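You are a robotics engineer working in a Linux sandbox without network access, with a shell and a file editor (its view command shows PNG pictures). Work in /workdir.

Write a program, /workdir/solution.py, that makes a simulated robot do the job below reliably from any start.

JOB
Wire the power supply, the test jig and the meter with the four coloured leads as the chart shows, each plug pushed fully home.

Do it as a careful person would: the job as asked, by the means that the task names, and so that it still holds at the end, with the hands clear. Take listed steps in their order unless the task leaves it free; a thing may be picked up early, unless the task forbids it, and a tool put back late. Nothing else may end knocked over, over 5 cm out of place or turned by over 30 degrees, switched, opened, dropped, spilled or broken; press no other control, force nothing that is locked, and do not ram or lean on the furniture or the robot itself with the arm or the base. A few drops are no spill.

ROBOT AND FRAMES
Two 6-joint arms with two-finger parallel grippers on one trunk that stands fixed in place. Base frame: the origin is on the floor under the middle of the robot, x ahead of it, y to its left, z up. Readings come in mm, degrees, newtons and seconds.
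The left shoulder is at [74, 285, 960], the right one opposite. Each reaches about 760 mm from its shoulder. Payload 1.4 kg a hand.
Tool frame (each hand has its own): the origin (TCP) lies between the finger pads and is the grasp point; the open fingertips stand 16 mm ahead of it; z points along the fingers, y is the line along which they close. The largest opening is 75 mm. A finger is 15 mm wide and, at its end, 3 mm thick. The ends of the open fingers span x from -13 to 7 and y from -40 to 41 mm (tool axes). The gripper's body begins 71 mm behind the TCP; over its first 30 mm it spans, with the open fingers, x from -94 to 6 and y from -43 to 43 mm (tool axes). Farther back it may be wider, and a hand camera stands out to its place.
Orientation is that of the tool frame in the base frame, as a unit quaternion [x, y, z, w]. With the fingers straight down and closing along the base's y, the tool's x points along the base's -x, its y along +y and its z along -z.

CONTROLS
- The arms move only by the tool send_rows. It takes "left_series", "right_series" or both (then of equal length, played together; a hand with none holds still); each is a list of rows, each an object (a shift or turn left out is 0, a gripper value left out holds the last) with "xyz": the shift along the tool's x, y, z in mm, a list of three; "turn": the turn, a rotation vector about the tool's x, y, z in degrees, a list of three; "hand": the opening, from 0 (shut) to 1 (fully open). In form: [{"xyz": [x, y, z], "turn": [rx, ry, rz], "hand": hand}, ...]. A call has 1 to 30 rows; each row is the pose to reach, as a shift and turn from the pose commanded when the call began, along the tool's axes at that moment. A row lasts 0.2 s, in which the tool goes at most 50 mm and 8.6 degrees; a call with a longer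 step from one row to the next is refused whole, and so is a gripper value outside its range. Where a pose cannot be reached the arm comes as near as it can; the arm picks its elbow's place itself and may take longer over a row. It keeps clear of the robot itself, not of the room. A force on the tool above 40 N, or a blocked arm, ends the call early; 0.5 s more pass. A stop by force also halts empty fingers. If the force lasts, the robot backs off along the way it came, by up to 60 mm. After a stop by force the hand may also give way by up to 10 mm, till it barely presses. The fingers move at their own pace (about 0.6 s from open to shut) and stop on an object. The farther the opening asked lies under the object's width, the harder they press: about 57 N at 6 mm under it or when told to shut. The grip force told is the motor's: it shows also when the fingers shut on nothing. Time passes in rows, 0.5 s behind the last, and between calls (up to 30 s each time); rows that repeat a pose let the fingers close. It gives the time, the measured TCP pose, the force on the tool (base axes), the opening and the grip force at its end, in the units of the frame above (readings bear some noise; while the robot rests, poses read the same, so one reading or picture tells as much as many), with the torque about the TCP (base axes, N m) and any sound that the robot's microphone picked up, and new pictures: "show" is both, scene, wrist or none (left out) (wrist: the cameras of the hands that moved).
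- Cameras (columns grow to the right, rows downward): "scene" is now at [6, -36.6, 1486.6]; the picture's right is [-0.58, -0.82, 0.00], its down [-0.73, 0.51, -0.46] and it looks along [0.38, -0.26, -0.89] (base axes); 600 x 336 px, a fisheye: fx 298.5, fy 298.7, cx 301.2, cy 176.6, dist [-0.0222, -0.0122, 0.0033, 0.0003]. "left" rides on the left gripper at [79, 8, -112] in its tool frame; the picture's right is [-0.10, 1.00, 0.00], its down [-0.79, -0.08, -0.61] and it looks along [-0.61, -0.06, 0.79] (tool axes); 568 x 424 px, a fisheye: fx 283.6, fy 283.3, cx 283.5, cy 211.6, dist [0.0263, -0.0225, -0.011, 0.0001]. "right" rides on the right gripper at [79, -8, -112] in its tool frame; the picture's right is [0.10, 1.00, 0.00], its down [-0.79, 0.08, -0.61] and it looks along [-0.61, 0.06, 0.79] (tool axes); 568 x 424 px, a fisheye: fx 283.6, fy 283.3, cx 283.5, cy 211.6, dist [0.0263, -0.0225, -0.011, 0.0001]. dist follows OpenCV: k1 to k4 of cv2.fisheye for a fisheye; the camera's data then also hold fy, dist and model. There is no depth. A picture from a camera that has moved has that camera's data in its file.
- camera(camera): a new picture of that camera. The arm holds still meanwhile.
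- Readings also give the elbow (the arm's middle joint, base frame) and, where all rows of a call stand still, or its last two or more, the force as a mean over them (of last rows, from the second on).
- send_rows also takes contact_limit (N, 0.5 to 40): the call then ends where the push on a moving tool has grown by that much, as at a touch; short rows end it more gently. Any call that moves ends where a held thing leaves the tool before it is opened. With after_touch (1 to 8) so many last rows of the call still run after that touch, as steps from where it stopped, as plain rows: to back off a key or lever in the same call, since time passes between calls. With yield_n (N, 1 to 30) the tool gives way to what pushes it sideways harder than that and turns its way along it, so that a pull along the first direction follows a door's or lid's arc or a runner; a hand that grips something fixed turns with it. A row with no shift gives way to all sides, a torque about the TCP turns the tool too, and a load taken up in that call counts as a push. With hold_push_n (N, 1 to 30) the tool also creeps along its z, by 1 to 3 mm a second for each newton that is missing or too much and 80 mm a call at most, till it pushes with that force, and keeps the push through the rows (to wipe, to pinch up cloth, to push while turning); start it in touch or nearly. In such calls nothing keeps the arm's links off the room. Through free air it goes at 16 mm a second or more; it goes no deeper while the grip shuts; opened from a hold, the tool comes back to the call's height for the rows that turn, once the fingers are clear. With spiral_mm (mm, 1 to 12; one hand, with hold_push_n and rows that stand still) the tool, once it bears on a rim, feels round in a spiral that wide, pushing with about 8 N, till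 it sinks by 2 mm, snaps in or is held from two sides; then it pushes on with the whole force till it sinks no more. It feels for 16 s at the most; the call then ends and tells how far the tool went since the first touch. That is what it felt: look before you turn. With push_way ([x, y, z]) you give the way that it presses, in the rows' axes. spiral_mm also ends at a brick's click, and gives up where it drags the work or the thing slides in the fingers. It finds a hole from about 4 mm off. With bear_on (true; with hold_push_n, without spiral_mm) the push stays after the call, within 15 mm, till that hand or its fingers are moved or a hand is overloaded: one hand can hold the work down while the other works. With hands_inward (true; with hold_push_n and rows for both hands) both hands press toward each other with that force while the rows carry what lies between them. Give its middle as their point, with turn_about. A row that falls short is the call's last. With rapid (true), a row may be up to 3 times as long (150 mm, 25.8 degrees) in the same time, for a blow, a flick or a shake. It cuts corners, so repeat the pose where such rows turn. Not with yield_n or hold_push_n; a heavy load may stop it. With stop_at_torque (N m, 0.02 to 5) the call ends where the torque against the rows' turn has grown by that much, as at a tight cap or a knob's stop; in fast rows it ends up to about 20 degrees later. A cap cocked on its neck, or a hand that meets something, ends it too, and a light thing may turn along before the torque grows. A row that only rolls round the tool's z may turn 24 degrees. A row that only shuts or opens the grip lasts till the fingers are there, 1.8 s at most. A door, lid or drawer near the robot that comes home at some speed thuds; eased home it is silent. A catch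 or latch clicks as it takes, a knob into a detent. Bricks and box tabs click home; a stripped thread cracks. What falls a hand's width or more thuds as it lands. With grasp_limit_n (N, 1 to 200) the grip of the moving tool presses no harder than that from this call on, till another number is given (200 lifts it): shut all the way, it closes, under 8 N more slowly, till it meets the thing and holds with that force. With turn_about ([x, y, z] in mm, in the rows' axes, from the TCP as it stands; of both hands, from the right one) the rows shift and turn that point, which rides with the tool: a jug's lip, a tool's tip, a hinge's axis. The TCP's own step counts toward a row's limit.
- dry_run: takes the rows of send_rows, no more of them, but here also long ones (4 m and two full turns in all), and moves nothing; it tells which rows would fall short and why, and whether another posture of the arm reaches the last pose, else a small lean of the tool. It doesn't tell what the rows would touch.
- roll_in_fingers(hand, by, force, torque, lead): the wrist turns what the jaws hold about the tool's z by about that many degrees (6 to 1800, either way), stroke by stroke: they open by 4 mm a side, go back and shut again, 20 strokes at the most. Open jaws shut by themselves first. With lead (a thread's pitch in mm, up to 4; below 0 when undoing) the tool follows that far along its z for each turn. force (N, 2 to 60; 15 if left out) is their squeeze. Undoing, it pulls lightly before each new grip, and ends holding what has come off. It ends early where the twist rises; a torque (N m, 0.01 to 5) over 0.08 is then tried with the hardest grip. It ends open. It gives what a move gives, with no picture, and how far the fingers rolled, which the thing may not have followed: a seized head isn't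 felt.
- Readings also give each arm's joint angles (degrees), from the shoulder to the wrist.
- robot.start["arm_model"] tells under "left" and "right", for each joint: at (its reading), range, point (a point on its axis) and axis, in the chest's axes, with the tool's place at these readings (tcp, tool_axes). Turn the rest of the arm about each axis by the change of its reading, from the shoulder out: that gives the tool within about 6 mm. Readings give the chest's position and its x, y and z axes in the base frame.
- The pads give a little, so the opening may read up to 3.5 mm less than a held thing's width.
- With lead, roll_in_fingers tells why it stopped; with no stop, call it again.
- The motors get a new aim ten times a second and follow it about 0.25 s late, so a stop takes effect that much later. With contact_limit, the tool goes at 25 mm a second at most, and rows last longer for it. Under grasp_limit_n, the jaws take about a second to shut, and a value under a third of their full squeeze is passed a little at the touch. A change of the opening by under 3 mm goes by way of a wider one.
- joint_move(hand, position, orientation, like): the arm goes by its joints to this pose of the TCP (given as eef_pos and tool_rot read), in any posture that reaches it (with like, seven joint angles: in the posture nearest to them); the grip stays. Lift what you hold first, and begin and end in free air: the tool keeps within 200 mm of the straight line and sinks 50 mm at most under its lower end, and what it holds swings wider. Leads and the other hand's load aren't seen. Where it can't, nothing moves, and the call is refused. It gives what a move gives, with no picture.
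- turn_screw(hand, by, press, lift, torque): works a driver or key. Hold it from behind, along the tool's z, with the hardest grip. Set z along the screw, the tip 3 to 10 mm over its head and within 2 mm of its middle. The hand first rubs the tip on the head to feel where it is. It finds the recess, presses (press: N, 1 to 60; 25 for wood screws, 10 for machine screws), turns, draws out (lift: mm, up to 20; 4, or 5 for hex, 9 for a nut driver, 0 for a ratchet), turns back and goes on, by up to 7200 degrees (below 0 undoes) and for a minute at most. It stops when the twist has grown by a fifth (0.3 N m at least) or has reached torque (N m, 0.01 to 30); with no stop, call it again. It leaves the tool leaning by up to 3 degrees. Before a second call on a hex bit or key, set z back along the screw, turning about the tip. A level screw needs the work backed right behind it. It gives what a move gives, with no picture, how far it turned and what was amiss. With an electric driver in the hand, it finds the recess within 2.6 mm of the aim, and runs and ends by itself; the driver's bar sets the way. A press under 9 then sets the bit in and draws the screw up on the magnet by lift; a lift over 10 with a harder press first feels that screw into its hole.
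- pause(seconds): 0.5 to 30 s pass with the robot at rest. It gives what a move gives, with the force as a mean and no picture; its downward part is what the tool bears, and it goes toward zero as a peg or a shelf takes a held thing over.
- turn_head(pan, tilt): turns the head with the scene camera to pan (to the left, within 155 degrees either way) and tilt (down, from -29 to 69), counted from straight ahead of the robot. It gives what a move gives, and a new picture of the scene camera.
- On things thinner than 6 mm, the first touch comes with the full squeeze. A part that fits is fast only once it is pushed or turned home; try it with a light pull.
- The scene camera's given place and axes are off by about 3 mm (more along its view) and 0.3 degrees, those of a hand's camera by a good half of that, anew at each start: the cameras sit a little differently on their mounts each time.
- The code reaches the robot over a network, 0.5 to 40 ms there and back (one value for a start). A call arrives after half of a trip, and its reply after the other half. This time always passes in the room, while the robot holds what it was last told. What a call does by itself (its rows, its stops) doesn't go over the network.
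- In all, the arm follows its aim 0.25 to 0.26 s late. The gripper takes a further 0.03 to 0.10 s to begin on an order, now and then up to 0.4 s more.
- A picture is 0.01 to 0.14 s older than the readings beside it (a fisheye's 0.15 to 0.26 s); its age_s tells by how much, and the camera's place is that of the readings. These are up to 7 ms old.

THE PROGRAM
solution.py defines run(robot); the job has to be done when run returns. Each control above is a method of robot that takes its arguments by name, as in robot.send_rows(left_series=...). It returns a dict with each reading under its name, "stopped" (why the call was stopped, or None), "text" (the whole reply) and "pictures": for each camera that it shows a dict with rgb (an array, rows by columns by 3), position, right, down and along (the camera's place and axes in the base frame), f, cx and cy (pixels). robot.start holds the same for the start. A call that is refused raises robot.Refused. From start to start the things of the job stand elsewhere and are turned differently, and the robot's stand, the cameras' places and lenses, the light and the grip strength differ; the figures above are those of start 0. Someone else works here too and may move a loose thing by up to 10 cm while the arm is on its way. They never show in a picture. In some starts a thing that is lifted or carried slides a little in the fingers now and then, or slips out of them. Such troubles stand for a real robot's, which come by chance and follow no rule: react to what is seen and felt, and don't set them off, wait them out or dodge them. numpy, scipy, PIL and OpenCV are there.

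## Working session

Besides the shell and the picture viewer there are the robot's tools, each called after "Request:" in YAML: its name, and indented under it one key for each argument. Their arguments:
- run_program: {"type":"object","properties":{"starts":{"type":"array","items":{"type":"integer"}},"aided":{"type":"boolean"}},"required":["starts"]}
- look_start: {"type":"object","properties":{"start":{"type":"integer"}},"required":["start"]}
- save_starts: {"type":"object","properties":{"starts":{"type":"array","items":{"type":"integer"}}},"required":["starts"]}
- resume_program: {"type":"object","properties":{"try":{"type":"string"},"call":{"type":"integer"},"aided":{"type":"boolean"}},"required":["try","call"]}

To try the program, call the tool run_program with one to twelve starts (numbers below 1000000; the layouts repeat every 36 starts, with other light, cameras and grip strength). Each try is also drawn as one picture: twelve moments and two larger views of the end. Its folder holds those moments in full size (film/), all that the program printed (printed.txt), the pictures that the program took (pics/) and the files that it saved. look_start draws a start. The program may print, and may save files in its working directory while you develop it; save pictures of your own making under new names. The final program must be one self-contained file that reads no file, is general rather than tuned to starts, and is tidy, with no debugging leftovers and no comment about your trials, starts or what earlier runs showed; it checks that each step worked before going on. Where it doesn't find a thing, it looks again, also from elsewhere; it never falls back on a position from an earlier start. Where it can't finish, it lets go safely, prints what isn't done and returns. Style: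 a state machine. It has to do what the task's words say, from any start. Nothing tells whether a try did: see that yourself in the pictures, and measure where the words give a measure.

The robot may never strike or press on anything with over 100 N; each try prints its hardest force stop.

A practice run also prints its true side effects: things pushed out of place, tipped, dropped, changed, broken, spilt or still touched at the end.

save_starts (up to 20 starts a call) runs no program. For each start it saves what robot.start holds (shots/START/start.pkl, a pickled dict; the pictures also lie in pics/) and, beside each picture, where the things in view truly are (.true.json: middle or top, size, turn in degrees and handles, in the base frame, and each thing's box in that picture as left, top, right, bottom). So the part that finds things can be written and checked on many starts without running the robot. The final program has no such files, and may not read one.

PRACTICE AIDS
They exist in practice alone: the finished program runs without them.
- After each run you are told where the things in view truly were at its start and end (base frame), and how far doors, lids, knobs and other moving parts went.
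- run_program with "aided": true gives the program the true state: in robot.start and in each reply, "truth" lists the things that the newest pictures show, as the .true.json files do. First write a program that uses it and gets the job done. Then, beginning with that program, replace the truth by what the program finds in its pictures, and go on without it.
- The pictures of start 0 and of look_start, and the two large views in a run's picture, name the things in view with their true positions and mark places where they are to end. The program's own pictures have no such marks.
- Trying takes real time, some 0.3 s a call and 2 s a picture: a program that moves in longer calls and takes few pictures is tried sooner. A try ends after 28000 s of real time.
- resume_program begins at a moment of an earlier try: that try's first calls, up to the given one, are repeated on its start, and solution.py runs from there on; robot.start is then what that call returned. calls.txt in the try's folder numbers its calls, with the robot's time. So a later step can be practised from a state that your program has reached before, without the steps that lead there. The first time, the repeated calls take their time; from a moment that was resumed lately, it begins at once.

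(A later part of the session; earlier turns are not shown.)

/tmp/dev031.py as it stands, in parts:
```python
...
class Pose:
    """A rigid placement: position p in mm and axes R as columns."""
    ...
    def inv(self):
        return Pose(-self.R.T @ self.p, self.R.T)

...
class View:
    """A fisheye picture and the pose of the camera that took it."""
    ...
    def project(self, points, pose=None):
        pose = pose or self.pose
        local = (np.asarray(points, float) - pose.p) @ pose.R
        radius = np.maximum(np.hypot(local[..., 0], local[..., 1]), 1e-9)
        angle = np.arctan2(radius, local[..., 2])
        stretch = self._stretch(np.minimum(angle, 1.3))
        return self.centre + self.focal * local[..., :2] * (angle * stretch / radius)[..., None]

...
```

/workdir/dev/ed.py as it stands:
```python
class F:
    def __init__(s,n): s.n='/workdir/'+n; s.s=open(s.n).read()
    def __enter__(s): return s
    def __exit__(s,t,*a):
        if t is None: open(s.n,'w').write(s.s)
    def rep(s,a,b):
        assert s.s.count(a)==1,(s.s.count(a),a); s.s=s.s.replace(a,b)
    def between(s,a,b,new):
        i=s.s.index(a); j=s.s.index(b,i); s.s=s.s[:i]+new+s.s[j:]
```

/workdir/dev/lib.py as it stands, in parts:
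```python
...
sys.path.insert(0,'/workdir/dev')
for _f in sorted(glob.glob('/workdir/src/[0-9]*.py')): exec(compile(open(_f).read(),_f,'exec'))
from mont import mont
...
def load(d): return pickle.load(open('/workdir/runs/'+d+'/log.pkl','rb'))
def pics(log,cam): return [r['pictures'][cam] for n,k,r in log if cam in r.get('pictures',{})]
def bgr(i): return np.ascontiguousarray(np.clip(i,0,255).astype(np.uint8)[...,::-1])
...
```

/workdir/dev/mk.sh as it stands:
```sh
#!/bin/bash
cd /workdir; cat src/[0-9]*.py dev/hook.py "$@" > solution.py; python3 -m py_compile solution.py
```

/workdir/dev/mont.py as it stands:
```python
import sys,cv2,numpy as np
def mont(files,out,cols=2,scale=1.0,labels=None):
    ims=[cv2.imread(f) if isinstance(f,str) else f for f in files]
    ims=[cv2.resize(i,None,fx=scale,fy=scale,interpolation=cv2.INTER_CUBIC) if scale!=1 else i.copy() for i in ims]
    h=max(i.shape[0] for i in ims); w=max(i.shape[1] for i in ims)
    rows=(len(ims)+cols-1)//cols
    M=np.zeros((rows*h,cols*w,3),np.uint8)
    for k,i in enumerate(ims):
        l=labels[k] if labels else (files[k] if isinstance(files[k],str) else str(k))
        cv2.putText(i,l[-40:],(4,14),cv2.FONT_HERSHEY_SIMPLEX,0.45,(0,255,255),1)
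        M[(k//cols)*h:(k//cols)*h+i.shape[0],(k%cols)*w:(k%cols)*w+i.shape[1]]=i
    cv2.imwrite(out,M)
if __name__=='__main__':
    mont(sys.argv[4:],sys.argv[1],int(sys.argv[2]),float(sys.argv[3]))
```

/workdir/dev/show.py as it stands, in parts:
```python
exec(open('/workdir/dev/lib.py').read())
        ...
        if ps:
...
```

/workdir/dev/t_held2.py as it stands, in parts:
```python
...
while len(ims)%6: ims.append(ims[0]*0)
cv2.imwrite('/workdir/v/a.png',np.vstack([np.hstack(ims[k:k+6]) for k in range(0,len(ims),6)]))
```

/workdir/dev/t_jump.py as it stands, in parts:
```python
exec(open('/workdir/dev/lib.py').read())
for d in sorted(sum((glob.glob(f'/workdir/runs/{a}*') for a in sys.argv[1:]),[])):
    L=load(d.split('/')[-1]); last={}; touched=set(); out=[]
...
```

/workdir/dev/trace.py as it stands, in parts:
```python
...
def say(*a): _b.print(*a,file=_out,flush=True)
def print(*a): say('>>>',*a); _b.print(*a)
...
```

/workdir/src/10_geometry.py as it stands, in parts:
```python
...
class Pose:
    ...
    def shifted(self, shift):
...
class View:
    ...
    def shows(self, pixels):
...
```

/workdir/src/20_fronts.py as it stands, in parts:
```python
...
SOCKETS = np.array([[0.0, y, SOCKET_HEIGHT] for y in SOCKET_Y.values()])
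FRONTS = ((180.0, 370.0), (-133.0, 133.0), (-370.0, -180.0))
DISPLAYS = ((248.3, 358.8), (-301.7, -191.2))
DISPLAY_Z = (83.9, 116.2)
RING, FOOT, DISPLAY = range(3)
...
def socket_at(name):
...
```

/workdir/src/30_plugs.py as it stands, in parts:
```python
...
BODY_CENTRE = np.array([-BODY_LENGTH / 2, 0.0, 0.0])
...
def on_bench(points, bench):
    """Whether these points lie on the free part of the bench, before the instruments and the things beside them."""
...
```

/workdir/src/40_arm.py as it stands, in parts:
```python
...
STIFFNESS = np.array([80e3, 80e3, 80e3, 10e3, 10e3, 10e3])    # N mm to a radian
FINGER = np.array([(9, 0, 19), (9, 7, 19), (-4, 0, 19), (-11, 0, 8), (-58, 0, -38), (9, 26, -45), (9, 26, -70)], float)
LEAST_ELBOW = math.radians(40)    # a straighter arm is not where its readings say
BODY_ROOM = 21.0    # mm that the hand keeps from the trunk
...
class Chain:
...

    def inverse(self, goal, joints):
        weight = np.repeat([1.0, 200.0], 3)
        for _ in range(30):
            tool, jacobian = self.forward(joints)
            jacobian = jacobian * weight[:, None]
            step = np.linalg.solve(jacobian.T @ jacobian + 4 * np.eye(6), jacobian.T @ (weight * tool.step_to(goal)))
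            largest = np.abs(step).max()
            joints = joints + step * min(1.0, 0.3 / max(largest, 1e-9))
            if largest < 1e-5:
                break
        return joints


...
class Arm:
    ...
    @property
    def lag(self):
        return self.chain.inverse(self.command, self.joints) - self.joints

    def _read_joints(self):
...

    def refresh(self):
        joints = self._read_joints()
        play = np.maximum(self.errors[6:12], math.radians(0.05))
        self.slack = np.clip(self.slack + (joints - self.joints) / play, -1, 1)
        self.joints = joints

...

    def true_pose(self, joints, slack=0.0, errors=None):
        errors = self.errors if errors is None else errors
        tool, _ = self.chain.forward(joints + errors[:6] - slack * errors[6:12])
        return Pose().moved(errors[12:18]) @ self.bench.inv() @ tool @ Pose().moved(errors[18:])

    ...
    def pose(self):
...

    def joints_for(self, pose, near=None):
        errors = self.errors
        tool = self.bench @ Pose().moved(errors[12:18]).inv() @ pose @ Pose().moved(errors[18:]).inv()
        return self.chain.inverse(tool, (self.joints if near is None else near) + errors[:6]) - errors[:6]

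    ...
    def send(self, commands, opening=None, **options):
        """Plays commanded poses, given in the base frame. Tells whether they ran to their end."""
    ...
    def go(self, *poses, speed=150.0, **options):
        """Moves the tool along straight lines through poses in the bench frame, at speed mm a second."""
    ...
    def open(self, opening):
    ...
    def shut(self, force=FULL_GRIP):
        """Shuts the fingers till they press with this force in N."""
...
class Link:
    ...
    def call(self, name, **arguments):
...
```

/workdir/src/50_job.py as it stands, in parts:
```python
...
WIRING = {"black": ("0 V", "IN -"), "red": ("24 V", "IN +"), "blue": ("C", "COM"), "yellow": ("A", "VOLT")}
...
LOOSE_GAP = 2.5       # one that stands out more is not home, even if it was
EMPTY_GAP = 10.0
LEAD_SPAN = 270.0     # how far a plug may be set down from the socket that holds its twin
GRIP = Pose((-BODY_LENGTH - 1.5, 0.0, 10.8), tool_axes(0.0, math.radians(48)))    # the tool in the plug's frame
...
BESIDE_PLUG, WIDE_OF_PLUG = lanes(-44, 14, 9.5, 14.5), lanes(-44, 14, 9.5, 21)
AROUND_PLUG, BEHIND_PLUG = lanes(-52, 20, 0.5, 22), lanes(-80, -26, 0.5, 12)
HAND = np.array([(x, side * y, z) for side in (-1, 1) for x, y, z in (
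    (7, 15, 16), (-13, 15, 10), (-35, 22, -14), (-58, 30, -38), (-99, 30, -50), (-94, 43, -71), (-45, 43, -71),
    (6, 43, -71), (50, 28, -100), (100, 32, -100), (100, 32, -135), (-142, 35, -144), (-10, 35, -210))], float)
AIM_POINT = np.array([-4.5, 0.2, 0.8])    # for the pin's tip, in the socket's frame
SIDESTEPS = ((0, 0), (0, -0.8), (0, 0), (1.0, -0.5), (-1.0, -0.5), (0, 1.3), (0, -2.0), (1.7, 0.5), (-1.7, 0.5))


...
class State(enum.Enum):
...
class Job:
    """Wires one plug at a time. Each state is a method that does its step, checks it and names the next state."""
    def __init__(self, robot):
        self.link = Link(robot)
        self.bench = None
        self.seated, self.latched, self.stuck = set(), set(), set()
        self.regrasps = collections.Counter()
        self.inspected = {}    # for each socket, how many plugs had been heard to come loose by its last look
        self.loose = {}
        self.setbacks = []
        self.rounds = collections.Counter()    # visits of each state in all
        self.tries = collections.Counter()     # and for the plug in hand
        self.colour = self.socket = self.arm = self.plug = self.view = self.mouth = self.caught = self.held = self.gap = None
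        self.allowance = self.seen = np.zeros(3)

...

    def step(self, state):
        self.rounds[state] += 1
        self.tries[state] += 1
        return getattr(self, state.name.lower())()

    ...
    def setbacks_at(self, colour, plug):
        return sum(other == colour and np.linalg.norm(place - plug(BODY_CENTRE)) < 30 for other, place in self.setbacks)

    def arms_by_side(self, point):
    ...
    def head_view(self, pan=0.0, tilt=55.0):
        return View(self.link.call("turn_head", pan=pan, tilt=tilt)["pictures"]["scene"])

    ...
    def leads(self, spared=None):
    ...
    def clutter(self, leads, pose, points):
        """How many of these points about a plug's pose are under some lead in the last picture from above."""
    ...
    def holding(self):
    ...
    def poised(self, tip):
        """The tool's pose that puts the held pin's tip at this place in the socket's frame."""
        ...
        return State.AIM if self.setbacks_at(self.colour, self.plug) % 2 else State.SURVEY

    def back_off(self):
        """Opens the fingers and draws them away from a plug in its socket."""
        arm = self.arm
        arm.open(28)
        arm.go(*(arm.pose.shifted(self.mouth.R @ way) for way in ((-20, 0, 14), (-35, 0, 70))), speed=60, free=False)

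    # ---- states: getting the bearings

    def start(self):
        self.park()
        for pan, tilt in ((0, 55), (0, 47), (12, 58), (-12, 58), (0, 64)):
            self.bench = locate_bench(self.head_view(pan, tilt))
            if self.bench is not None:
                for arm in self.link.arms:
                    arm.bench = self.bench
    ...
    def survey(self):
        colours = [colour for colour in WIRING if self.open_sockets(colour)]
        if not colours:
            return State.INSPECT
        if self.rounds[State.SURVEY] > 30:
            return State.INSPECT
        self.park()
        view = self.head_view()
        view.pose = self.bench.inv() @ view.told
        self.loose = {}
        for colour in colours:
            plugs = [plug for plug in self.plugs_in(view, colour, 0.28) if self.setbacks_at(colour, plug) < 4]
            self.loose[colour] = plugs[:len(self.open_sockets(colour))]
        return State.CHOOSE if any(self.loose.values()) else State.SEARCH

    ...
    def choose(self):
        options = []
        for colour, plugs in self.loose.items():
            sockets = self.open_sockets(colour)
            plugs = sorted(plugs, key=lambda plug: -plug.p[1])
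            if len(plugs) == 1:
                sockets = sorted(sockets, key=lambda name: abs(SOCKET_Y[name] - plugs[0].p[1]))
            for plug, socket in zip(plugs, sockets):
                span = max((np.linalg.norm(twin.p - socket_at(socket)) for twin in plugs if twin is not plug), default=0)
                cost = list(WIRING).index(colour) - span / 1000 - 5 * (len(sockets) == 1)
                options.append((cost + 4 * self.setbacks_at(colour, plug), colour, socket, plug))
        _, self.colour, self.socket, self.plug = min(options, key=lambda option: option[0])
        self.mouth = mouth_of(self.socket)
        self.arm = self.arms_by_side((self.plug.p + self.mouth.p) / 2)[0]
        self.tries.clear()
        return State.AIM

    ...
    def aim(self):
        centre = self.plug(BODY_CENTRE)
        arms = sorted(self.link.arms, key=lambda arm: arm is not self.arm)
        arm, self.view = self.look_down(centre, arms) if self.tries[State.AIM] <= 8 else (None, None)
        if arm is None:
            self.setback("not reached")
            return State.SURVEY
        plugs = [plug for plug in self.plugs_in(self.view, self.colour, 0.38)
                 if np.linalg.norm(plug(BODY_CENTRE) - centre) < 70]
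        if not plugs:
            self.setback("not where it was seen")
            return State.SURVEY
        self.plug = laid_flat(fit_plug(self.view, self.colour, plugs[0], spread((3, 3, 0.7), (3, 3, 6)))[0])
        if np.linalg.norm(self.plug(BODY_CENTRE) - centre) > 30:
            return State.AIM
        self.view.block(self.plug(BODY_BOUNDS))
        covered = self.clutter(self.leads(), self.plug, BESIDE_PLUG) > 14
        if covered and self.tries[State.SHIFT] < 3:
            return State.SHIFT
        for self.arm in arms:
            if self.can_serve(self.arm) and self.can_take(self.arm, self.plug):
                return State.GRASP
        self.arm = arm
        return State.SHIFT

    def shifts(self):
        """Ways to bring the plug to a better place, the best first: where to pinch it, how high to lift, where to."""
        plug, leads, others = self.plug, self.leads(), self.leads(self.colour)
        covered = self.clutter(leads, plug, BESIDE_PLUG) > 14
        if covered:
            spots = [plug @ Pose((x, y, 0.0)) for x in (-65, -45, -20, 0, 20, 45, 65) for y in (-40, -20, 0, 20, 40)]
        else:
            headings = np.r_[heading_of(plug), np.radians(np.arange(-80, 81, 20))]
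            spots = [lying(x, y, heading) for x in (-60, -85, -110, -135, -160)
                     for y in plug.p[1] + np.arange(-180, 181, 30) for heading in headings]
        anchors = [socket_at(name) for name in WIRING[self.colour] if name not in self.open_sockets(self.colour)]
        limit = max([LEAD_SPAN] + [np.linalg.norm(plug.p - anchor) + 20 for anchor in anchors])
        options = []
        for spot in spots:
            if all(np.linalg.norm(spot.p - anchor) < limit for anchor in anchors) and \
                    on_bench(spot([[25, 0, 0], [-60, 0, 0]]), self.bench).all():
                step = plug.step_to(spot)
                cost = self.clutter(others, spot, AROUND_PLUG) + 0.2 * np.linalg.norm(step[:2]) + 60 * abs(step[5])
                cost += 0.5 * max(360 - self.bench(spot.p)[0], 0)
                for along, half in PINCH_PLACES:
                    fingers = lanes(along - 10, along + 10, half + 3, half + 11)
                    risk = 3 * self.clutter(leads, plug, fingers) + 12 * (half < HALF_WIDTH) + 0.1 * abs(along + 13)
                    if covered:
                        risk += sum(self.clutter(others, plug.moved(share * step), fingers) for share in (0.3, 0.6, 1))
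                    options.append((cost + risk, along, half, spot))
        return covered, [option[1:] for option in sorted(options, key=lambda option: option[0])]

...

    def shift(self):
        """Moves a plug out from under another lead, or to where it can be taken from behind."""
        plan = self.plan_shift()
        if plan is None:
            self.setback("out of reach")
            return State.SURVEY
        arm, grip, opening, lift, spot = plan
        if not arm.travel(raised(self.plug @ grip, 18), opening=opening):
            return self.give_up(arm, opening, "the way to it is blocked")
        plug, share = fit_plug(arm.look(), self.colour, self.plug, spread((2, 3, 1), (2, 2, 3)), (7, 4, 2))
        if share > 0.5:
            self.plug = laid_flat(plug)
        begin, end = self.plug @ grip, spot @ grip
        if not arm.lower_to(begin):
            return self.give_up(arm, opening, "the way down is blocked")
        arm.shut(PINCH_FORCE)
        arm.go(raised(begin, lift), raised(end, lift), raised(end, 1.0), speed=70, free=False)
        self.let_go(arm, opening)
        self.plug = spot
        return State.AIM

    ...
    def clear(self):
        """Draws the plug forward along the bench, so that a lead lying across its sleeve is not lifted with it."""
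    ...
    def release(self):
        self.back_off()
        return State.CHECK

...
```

```bash
cd /workdir; sed -i "s/t.get('middle',t.get('top'))/t['centre']/" dev/t_jump.py; python3 dev/t_jump.py 031 032 033 | cut -c1-300; grep -n "FULL_GRIP\|PINCH_FORCE" src/*
```

```text
031_start1 []
031_start13 []
031_start14 []
031_start15 []
031_start16 []
031_start17 []
031_start18 []
031_start19 []
031_start2 [(47, 'black test lead', array([231., 186., 737.]), array([250., 179., 741.]))]
031_start4 []
031_start5 []
031_start6 []
032_start20 []
032_start21 []
032_start22 []
032_start23 []
032_start24 []
032_start25 []
032_start26 []
032_start27 []
032_start28 []
032_start29 []
032_start30 []
032_start31 []
033_start108 []
033_start111 []
033_start115 []
033_start116 []
033_start117 []
033_start118 []
033_start119 []
033_start120 []
033_start32 []
033_start33 []
033_start34 []
033_start35 []
src/40_arm.py:5:FULL_GRIP = 200.0    # lifts any limit on the grip's force
src/40_arm.py:328:    def shut(self, force=FULL_GRIP):
src/40_arm.py:331:            if self.send([self.command] * (6 if force == FULL_GRIP else 8), 0.0, grasp_limit_n=force):
src/50_job.py:15:PINCH_FORCE = 18.0    # firm on a plug, gentle on its lead
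src/50_job.py:346:        arm.shut(PINCH_FORCE)
```

```bash
cd /workdir; cat > /tmp/q.py <<'E'
exec(open('/workdir/dev/lib.py').read())
ims=[]
ds=sorted(sum((glob.glob(f'/workdir/runs/{a}*') for a in ('031','032','033')),[]),key=lambda d:int(d.split('start')[1])%36)
for d in ds:
    L=load(d.split('/')[-1])
    r=[r for n,k,r in L if n=='turn_head'][0]
    B=Pose(*L[-1][2]['state']['left']['bench'])
    v=View(r['pictures']['scene']); v.pose=B.inv()@v.told
    c=v.project(np.array([[185.,0,300]]))[0]
    x0,y0=int(c[0]-105),max(int(c[1]-62),0)
    im=bgr(cv2.resize(v.rgb[y0:y0+125,x0:x0+210],None,fx=1.5,fy=1.5,interpolation=cv2.INTER_CUBIC))
    cv2.putText(im,str(int(d.split('start')[1])%36),(2,14),0,0.5,(0,0,255),2); ims.append(im)
print(len(ims))
cv2.imwrite('/workdir/v/a.png',np.vstack([np.hstack(ims[k:k+6]) for k in range(0,36,6)]))
E
python3 /tmp/q.py
```

```text
36
```

View /workdir/v/a.png

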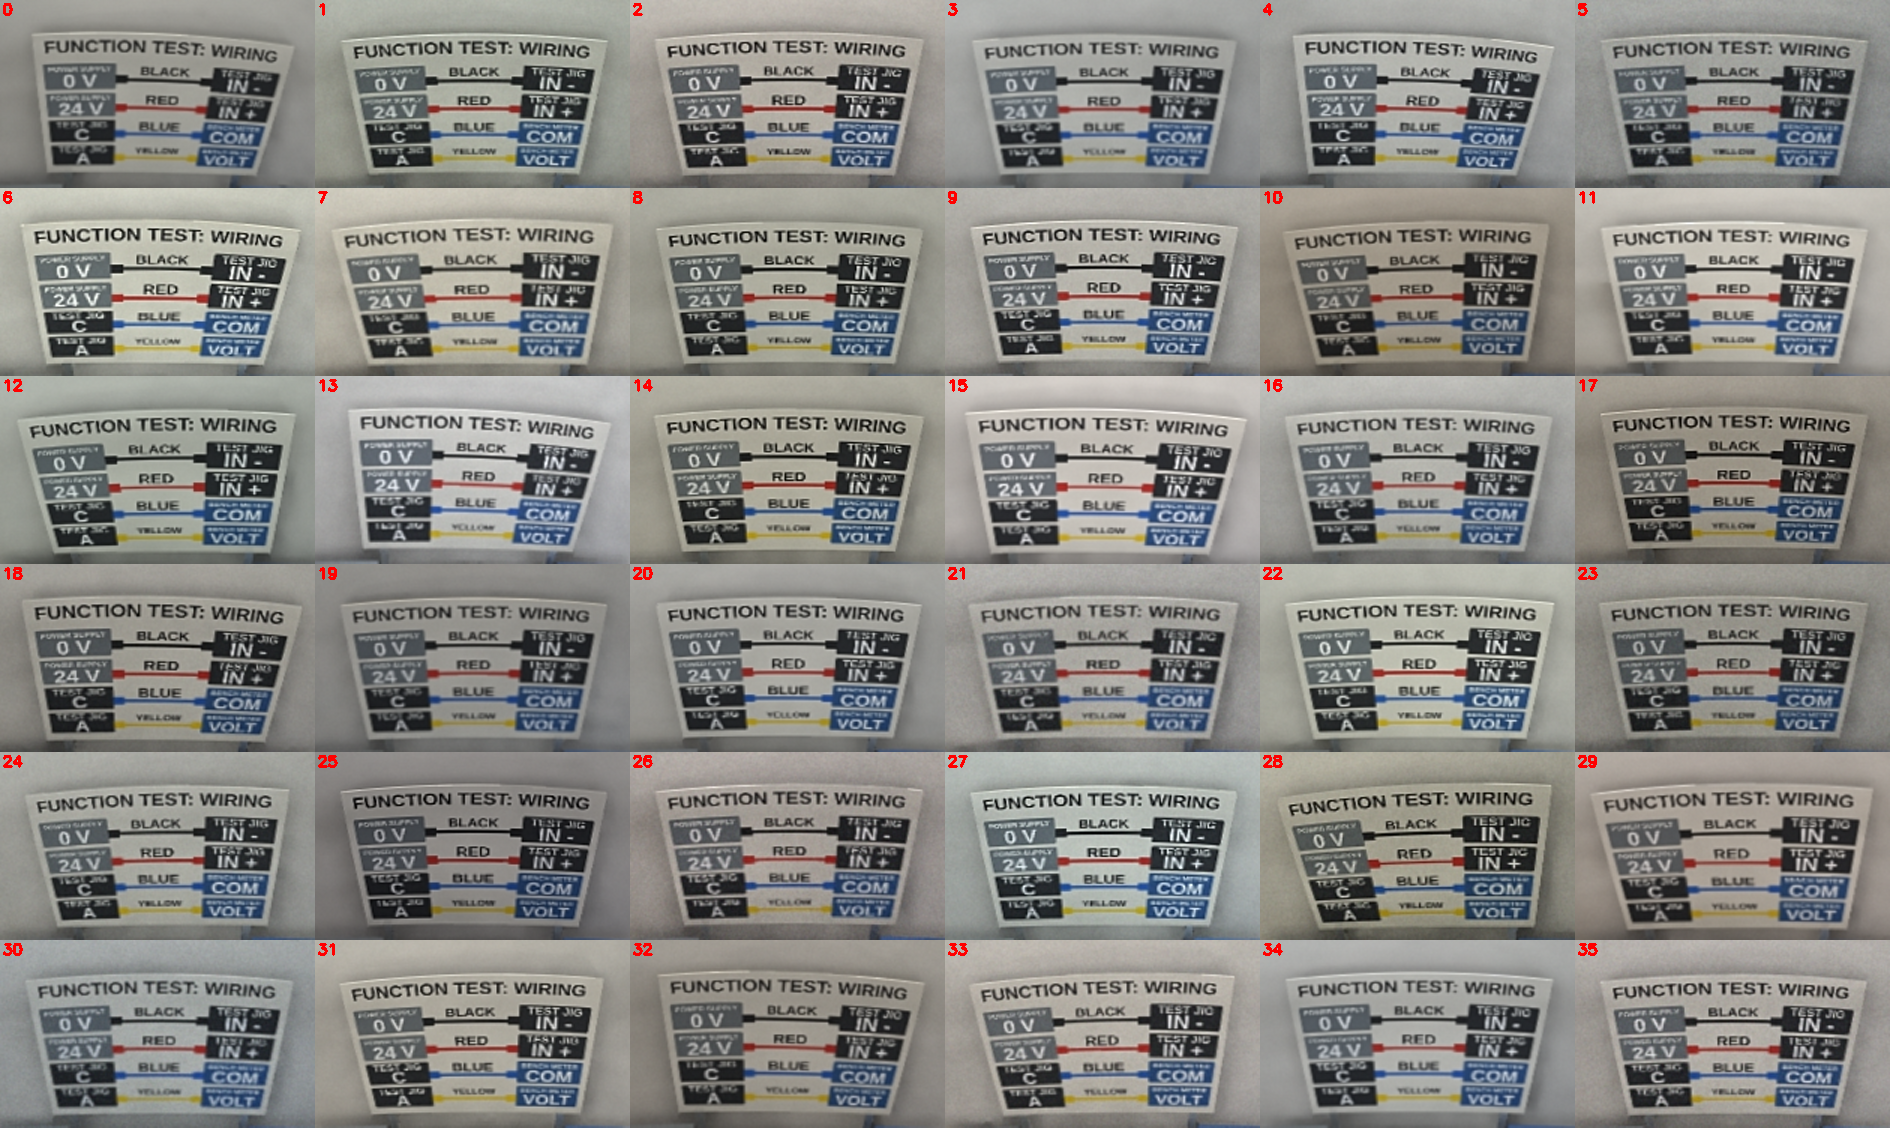

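```bash
cd /workdir; grep -c "thud" runs/03[123]*/trace.txt | grep -v ':0'; cat > /tmp/q.py <<'E'
exec(open('/workdir/dev/lib.py').read())
L=load('033_start34')
for i in range(187,201):
    n,k,r=L[i]
    rows=k.get('right_series')
    print(i,n,rows and (len(rows),round(rows[-1].get('hand',-1)*75,1)),r.get('right_opening'),r.get('right_gripper_force'),r.get('right_eef_pos'),r.get('right_ft_force'),r.get('stopped'),r.get('heard'))
E
python3 /tmp/q.py; python3 dev/show.py 033_start34 184 188 202 206 220 224; python3 -m pyflakes --version; python3 -m pycodestyle --version
```

```text
runs/033_start34/trace.txt:1
187 send_rows (13, 24.3) 24.5 0.1 [377.5, -77.6, 772.8] [0.0, -0.5, 3.4] None None
188 camera None None None None None None None
189 send_rows (9, -75) 24.8 0.2 [377.4, -80.8, 756.4] [-2.4, -0.3, 6.7] None None
190 send_rows (7, -75) 24.5 0.1 [379.2, -79.4, 763.8] [-0.7, 0.4, -4.2] None None
191 send_rows (8, -75) 24.5 0.0 [379.9, -78.0, 759.3] [-0.8, 0.2, 7.6] None None
192 send_rows (7, -75) 24.5 0.0 [375.9, -82.4, 762.0] [6.2, 4.7, -3.3] None None
193 send_rows (8, -75) 24.5 0.1 [375.5, -79.7, 756.5] [-3.6, -3.3, 7.7] None None
194 send_rows (7, -75) 24.5 0.1 [378.6, -80.0, 762.9] [-1.0, 1.1, -4.9] None None
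195 send_rows (8, -75) 24.5 0.1 [380.0, -80.2, 757.4] [1.5, 0.6, 7.1] None None
196 send_rows (6, 2.5) 12.2 44.9 [374.2, -86.1, 758.3] [0.1, 0.6, 10.4] None None
197 send_rows (9, -75) 12.2 44.5 [385.7, -42.8, 760.0] [-5.2, -6.5, 4.2] None None
198 send_rows (4, 24.3) 24.1 0.1 [388.6, -44.0, 766.1] [0.2, -0.6, 1.4] None thud
199 send_rows (9, -75) 24.1 0.1 [389.5, -47.1, 824.5] [-0.1, 0.8, -3.3] None None
200 dry_run (2, -75) None None None None None None
python3.13: No module named pyflakes
python3.13: No module named pycodestyle
```

View /workdir/v/a.png

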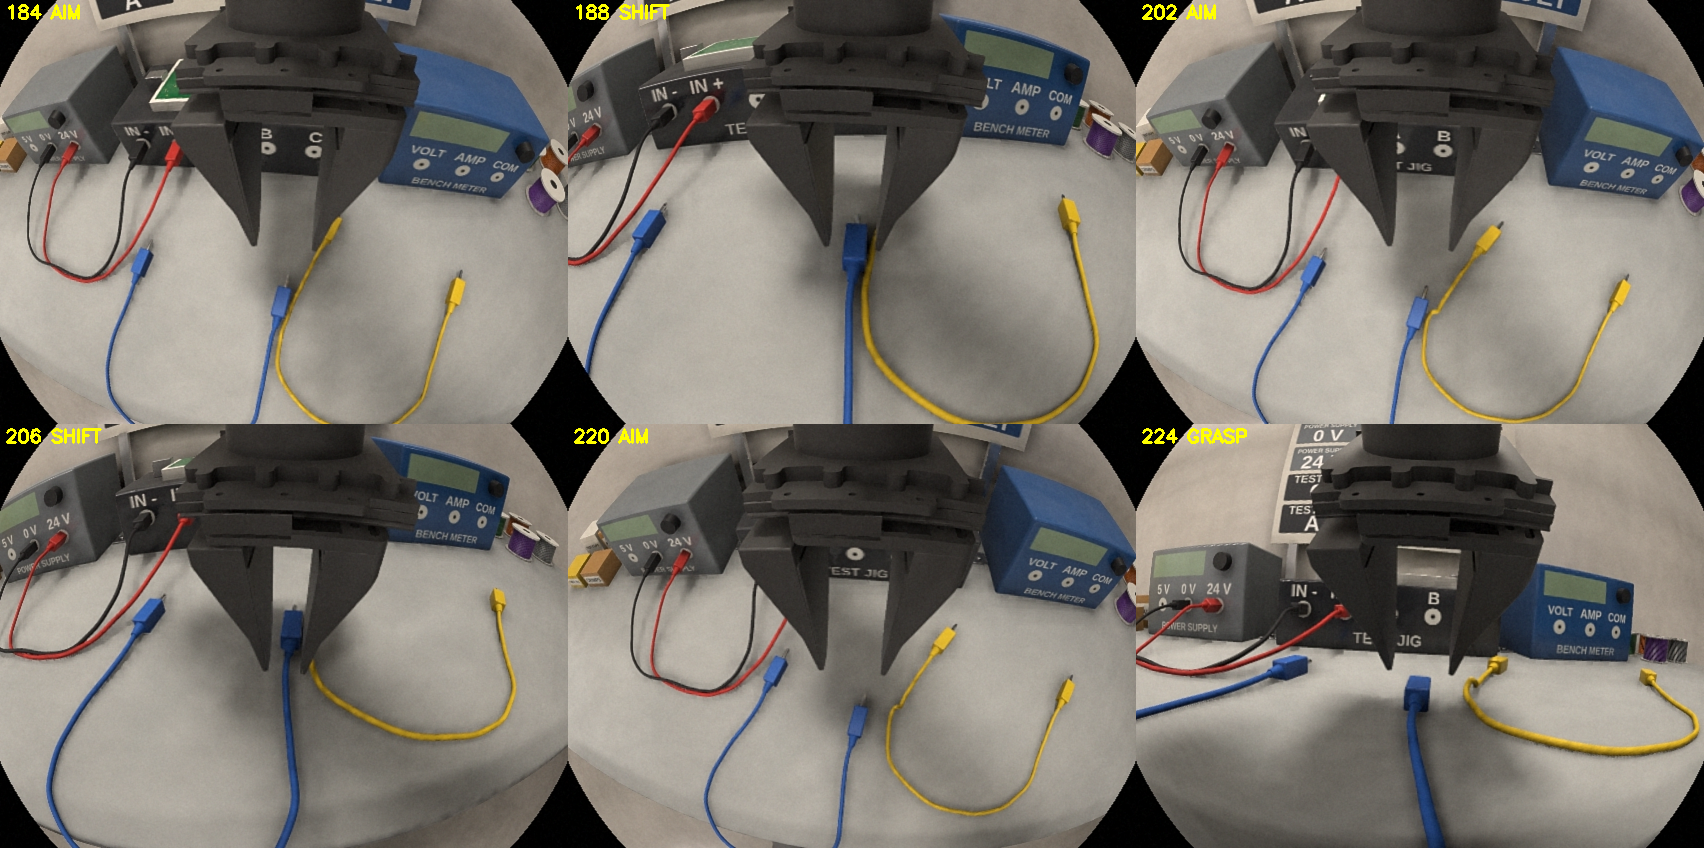

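```bash
cd /workdir; cat src/[0-9]*.py > bak/v035.py; python3 - <<'E'
exec(open('/workdir/dev/ed.py').read())
with F('src/10_geometry.py') as f:
    f.s='''"""Wires the power supply, the test jig and the meter with the four leads, as the wiring chart shows.

The head camera finds the instruments and the loose plugs. The arms' own readings are too rough for the sockets, so
every hand picture of the instruments' fronts corrects a model of that arm. One plug at a time is then taken from
behind, measured in the fingers, aimed by eye and pressed with a growing force until it snaps home.

The state machine is the class Job at the end. Lengths are in mm, forces in N and angles in radians unless said.
"""

'''+f.s
with F('src/20_fronts.py') as f:
    f.rep('''FRONTS = ((180.0, 370.0), (-133.0, 133.0), (-370.0, -180.0))
DISPLAYS = ((248.3, 358.8), (-301.7, -191.2))
''','''FRONTS = ((180.0, 370.0), (-133.0, 133.0), (-370.0, -180.0))    # the spans in y of power supply, jig and meter
DISPLAYS = ((248.3, 358.8), (-301.7, -191.2))
''')
with F('src/35_held.py') as f:
    f.s='''# --------------------------------------------------------------------------- a plug in the fingers or in its socket

'''+f.s
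with F('src/40_arm.py') as f:
    f.rep('''FINGER = np.array([(9, 0, 19), (9, 7, 19), (-4, 0, 19), (-11, 0, 8), (-58, 0, -38), (9, 26, -45), (9, 26, -70)], float)
''','''FINGER = np.array([(9, 0, 19), (9, 7, 19), (-4, 0, 19), (-11, 0, 8), (-58, 0, -38),    # its corners, in tool axes
                   (9, 26, -45), (9, 26, -70)], float)
''')
    f.rep('''    def inverse(self, goal, joints):
''','''    def inverse(self, goal, joints):
        """The joint angles, near these, that put the tool at a pose."""
''')
    f.rep('''    def lag(self):
''','''    def lag(self):
        """How far each joint trails its command."""
''')
    f.rep('''    def refresh(self):
''','''    def refresh(self):
        """Takes in new readings, and notes at which end of its play each joint now stands."""
''')
    f.rep('''    def true_pose(self, joints, slack=0.0, errors=None):
''','''    def true_pose(self, joints, slack=0.0, errors=None):
        """Where the tool truly is in the bench frame when the joints read these angles."""
''')
    f.rep('''    def joints_for(self, pose, near=None):
''','''    def joints_for(self, pose, near=None):
        """What the joints have to read for the tool to be truly at this pose."""
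''')
with F('src/50_job.py') as f:
    f.rep('''HAND = np.array([(x, side * y, z) for side in (-1, 1) for x, y, z in (
''','''HAND = np.array([(x, side * y, z) for side in (-1, 1) for x, y, z in (    # its corners, in tool axes
''')
    f.rep('''EMPTY_GAP = 10.0
''','''EMPTY_GAP = 10.0      # a socket whose ring shows this far is empty
''')
    f.rep('''SIDESTEPS = ((0, 0), (0, -0.8), (0, 0), (1.0, -0.5), (-1.0, -0.5), (0, 1.3), (0, -2.0), (1.7, 0.5), (-1.7, 0.5))
''','''SIDESTEPS = ((0, 0), (0, -0.8), (0, 0), (1.0, -0.5), (-1.0, -0.5),    # of that point, sideways and up, after misses
             (0, 1.3), (0, -2.0), (1.7, 0.5), (-1.7, 0.5))
COVERED = 14    # square millimetres of lead beside a plug that are in the way of the fingers
''')
    f.rep("covered = self.clutter(self.leads(), self.plug, BESIDE_PLUG) > 14","covered = self.clutter(self.leads(), self.plug, BESIDE_PLUG) > COVERED")
    f.rep("covered = self.clutter(leads, plug, BESIDE_PLUG) > 14","covered = self.clutter(leads, plug, BESIDE_PLUG) > COVERED")
    f.between('''        self.bench = None
        self.seated,''','''    def step(self, state):''','''        self.bench = None                        # the bench frame in the base frame
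        self.loose = {}                          # for each colour, the plugs last seen lying on the bench
        self.latched = set()                     # sockets at which a plug was heard to snap in
        self.seated = set()                      # sockets whose plug is home
        self.stuck = set()                       # sockets whose plug would not go home
        self.regrasps = collections.Counter()
        self.inspected = {}                      # for each socket, how many plugs had come loose by its last look
        self.setbacks = []                       # colour and place of each plug with which a step failed
        self.rounds = collections.Counter()      # visits of each state in all
        self.tries = collections.Counter()       # and for the present plug

        self.colour = self.socket = self.arm = None
        self.mouth = None                        # the frame of the present socket
        self.plug = self.view = None             # where the present plug lies, and the picture that shows it
        self.caught = self.held = None           # its pose in the tool's frame, as grasped and as measured
        self.seen = np.zeros(3)                  # where its pin's tip was last seen before the socket
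        self.allowance = np.zeros(3)             # what is added to the aim to make up for the arm's lag
        self.gap = None                          # how far it stands out of the socket

    def run(self):
        state = State.START
        while state is not State.DONE:
            try:
                state = self.step(state)
            except (self.link.robot.Refused, ArithmeticError, LookupError, ValueError, cv2.error) as error:
                print(f"{state.name} failed: {error}")
                state = State.DONE if state is State.FINISH else State.FAULT

''')
    f.rep('''        return sum(other == colour and np.linalg.norm(place - plug(BODY_CENTRE)) < 30 for other, place in self.setbacks)
''','''        centre = plug(BODY_CENTRE)
        return sum(other == colour and np.linalg.norm(place - centre) < 30 for other, place in self.setbacks)
''')
    f.rep('''                span = max((np.linalg.norm(twin.p - socket_at(socket)) for twin in plugs if twin is not plug), default=0)
                cost = list(WIRING).index(colour) - span / 1000 - 5 * (len(sockets) == 1)
''','''                spans = [np.linalg.norm(twin.p - socket_at(socket)) for twin in plugs if twin is not plug]
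                cost = list(WIRING).index(colour) - max(spans, default=0) / 1000 - 5 * (len(sockets) == 1)
''')
    f.rep('''        if not colours:
            return State.INSPECT
        if self.rounds[State.SURVEY] > 30:
            return State.INSPECT
''','''        if not colours or self.rounds[State.SURVEY] > 30:
            return State.INSPECT
''')
    f.rep('''            if all(np.linalg.norm(spot.p - anchor) < limit for anchor in anchors) and \\
                    on_bench(spot([[25, 0, 0], [-60, 0, 0]]), self.bench).all():
''','''            within_span = all(np.linalg.norm(spot.p - anchor) < limit for anchor in anchors)
            if within_span and on_bench(spot([[25, 0, 0], [-60, 0, 0]]), self.bench).all():
''')
    docs=dict(
      start="Finds the instruments with the head camera.",
      calibrate="Shows each hand's camera the fronts from three places, so that its arm's model is right from the outset.",
      survey="Looks over the bench with the head camera for the plugs that are still to go in.",
      search="Goes over the bench with the hand cameras for plugs that the head does not see.",
      choose="Picks the next plug and its socket: leads go in the chart's order, and a begun lead is finished first.",
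      aim="Looks at the chosen plug from close above, and decides whether it can be taken as it lies.",
      grasp="Takes the plug from behind, by the sides of its body.",
      lift="Lifts the plug off the bench.",
      approach="Brings the pin's tip before the hole, and comes anew until the hand's camera sees it in line.",
      catch="Puts the pin's tip into the mouth of the hole. A tip that slides down the front has missed.",
      press="Pushes with a growing force until the plug snaps home.",
      withdraw="Draws a pin that has missed back from the front, for another try.",
      put_down="Lays whatever is in the fingers on the bench.",
      release="Opens the fingers and draws them away from the plug in its socket.",
      check="Looks whether the plug that was let go is home.",
      fault="Gets back to a known state after a step broke off.",
      finish="Tells what is not done and takes both hands clear.")
    for n,d in docs.items(): f.rep('    def %s(self):\n'%n,'    def %s(self):\n        """%s"""\n'%(n,d))
    f.between('    def back_off(self):','    # ---- states: getting the bearings','')
    f.rep('''        self.back_off()
''','''        arm = self.arm
        arm.open(28)
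        arm.go(*(arm.pose.shifted(self.mouth.R @ way) for way in ((-20, 0, 14), (-35, 0, 70))), speed=60, free=False)
''')
    # the two planning helpers of SHIFT go with the other helpers
    i=f.s.index('    def shifts(self):'); j=f.s.index('    def shift(self):'); blk=f.s[i:j]; f.s=f.s[:i]+f.s[j:]
    f.rep('    # ---- states: getting the bearings',blk+'    # ---- states: getting the bearings')
import glob
for n in sorted(glob.glob('/workdir/src/[0-9]*.py')):
    s=open(n).read().strip('\n')+'\n'+('' if '50_' in n else '\n\n'); open(n,'w').write(s)
E
cat src/[0-9]*.py > /tmp/final.py; awk 'length>120{print FILENAME": "FNR": "length}' /tmp/final.py; python3 - <<'E'
import ast,re,collections
s=open('/tmp/final.py').read(); t=ast.parse(s)
names=collections.Counter(re.findall(r'[A-Za-z_]\w*',s))
defs=set()
for n in ast.walk(t):
    if isinstance(n,(ast.FunctionDef,ast.ClassDef)): defs.add(n.name)
    if isinstance(n,ast.Name) and isinstance(n.ctx,ast.Store): defs.add(n.id)
    if isinstance(n,ast.Attribute) and isinstance(n.ctx,ast.Store): defs.add(n.attr)
    if isinstance(n,ast.alias): defs.add(n.asname or n.name)
print('once:',[d for d in defs if names[d]<2])
for fn in ast.walk(t):
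    if isinstance(fn,ast.FunctionDef):
        st={n.id for n in ast.walk(fn) if isinstance(n,ast.Name) and isinstance(n.ctx,ast.Store)}|{a.arg for a in fn.args.args}
        ld={n.id for n in ast.walk(fn) if isinstance(n,ast.Name) and isinstance(n.ctx,ast.Load)}
        u=st-ld-{'_','self'}
        if u: print(fn.name,u)
print(len(re.findall(r'\n\n\n\n',s)), len(s.split('\n')))
E
```

```text
once: ['survey', 'choose', 'withdraw', 'inspect', 'calibrate', 'fault', 'measure', '__call__', 'search', 'catch', 'check', '__matmul__', 'approach', 'finish', 'grasp', 'regrasp', 'release', 'put_down']
0 1513
```

```bash
cd /workdir; cat > dev/x_drop.py <<'E'
import random
_rng=random.Random(); _n=[0]
_stepd=Job.step
def _step3(self,state):
    a=self.arm
    if _n[0]<3 and state in (State.MEASURE,State.APPROACH) and self.tries[state]==0 and self.holding():
        x=_rng.random()
        if x<0.17:
            _n[0]+=1; say('>>> x: DROP in',state.name)
            if state is State.APPROACH and _rng.random()<0.6: a.go(self.poised((-8.0,0,0)),speed=30,free=False)
            a.open(26); self.link.call('pause',seconds=0.5); a.shut()
            for b in self.link.arms: b.command,b.adrift=b.reading,True
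        elif x<0.22:
            _n[0]+=1; say('>>> x: SLIDE in',state.name)
            a.send([a.command]*2,13.3); a.shut()
    return _stepd(self,state)
Job.step=_step3
_run0=run
def run(robot):
    _rng.seed(int(abs(robot.start['left_eef_pos'][0])*10)+int(abs(robot.start['right_eef_pos'][1])*1000)); _run0(robot)
E
dev/mk.sh dev/trace.py dev/x_drop.py && echo ok
```

```text
ok
```

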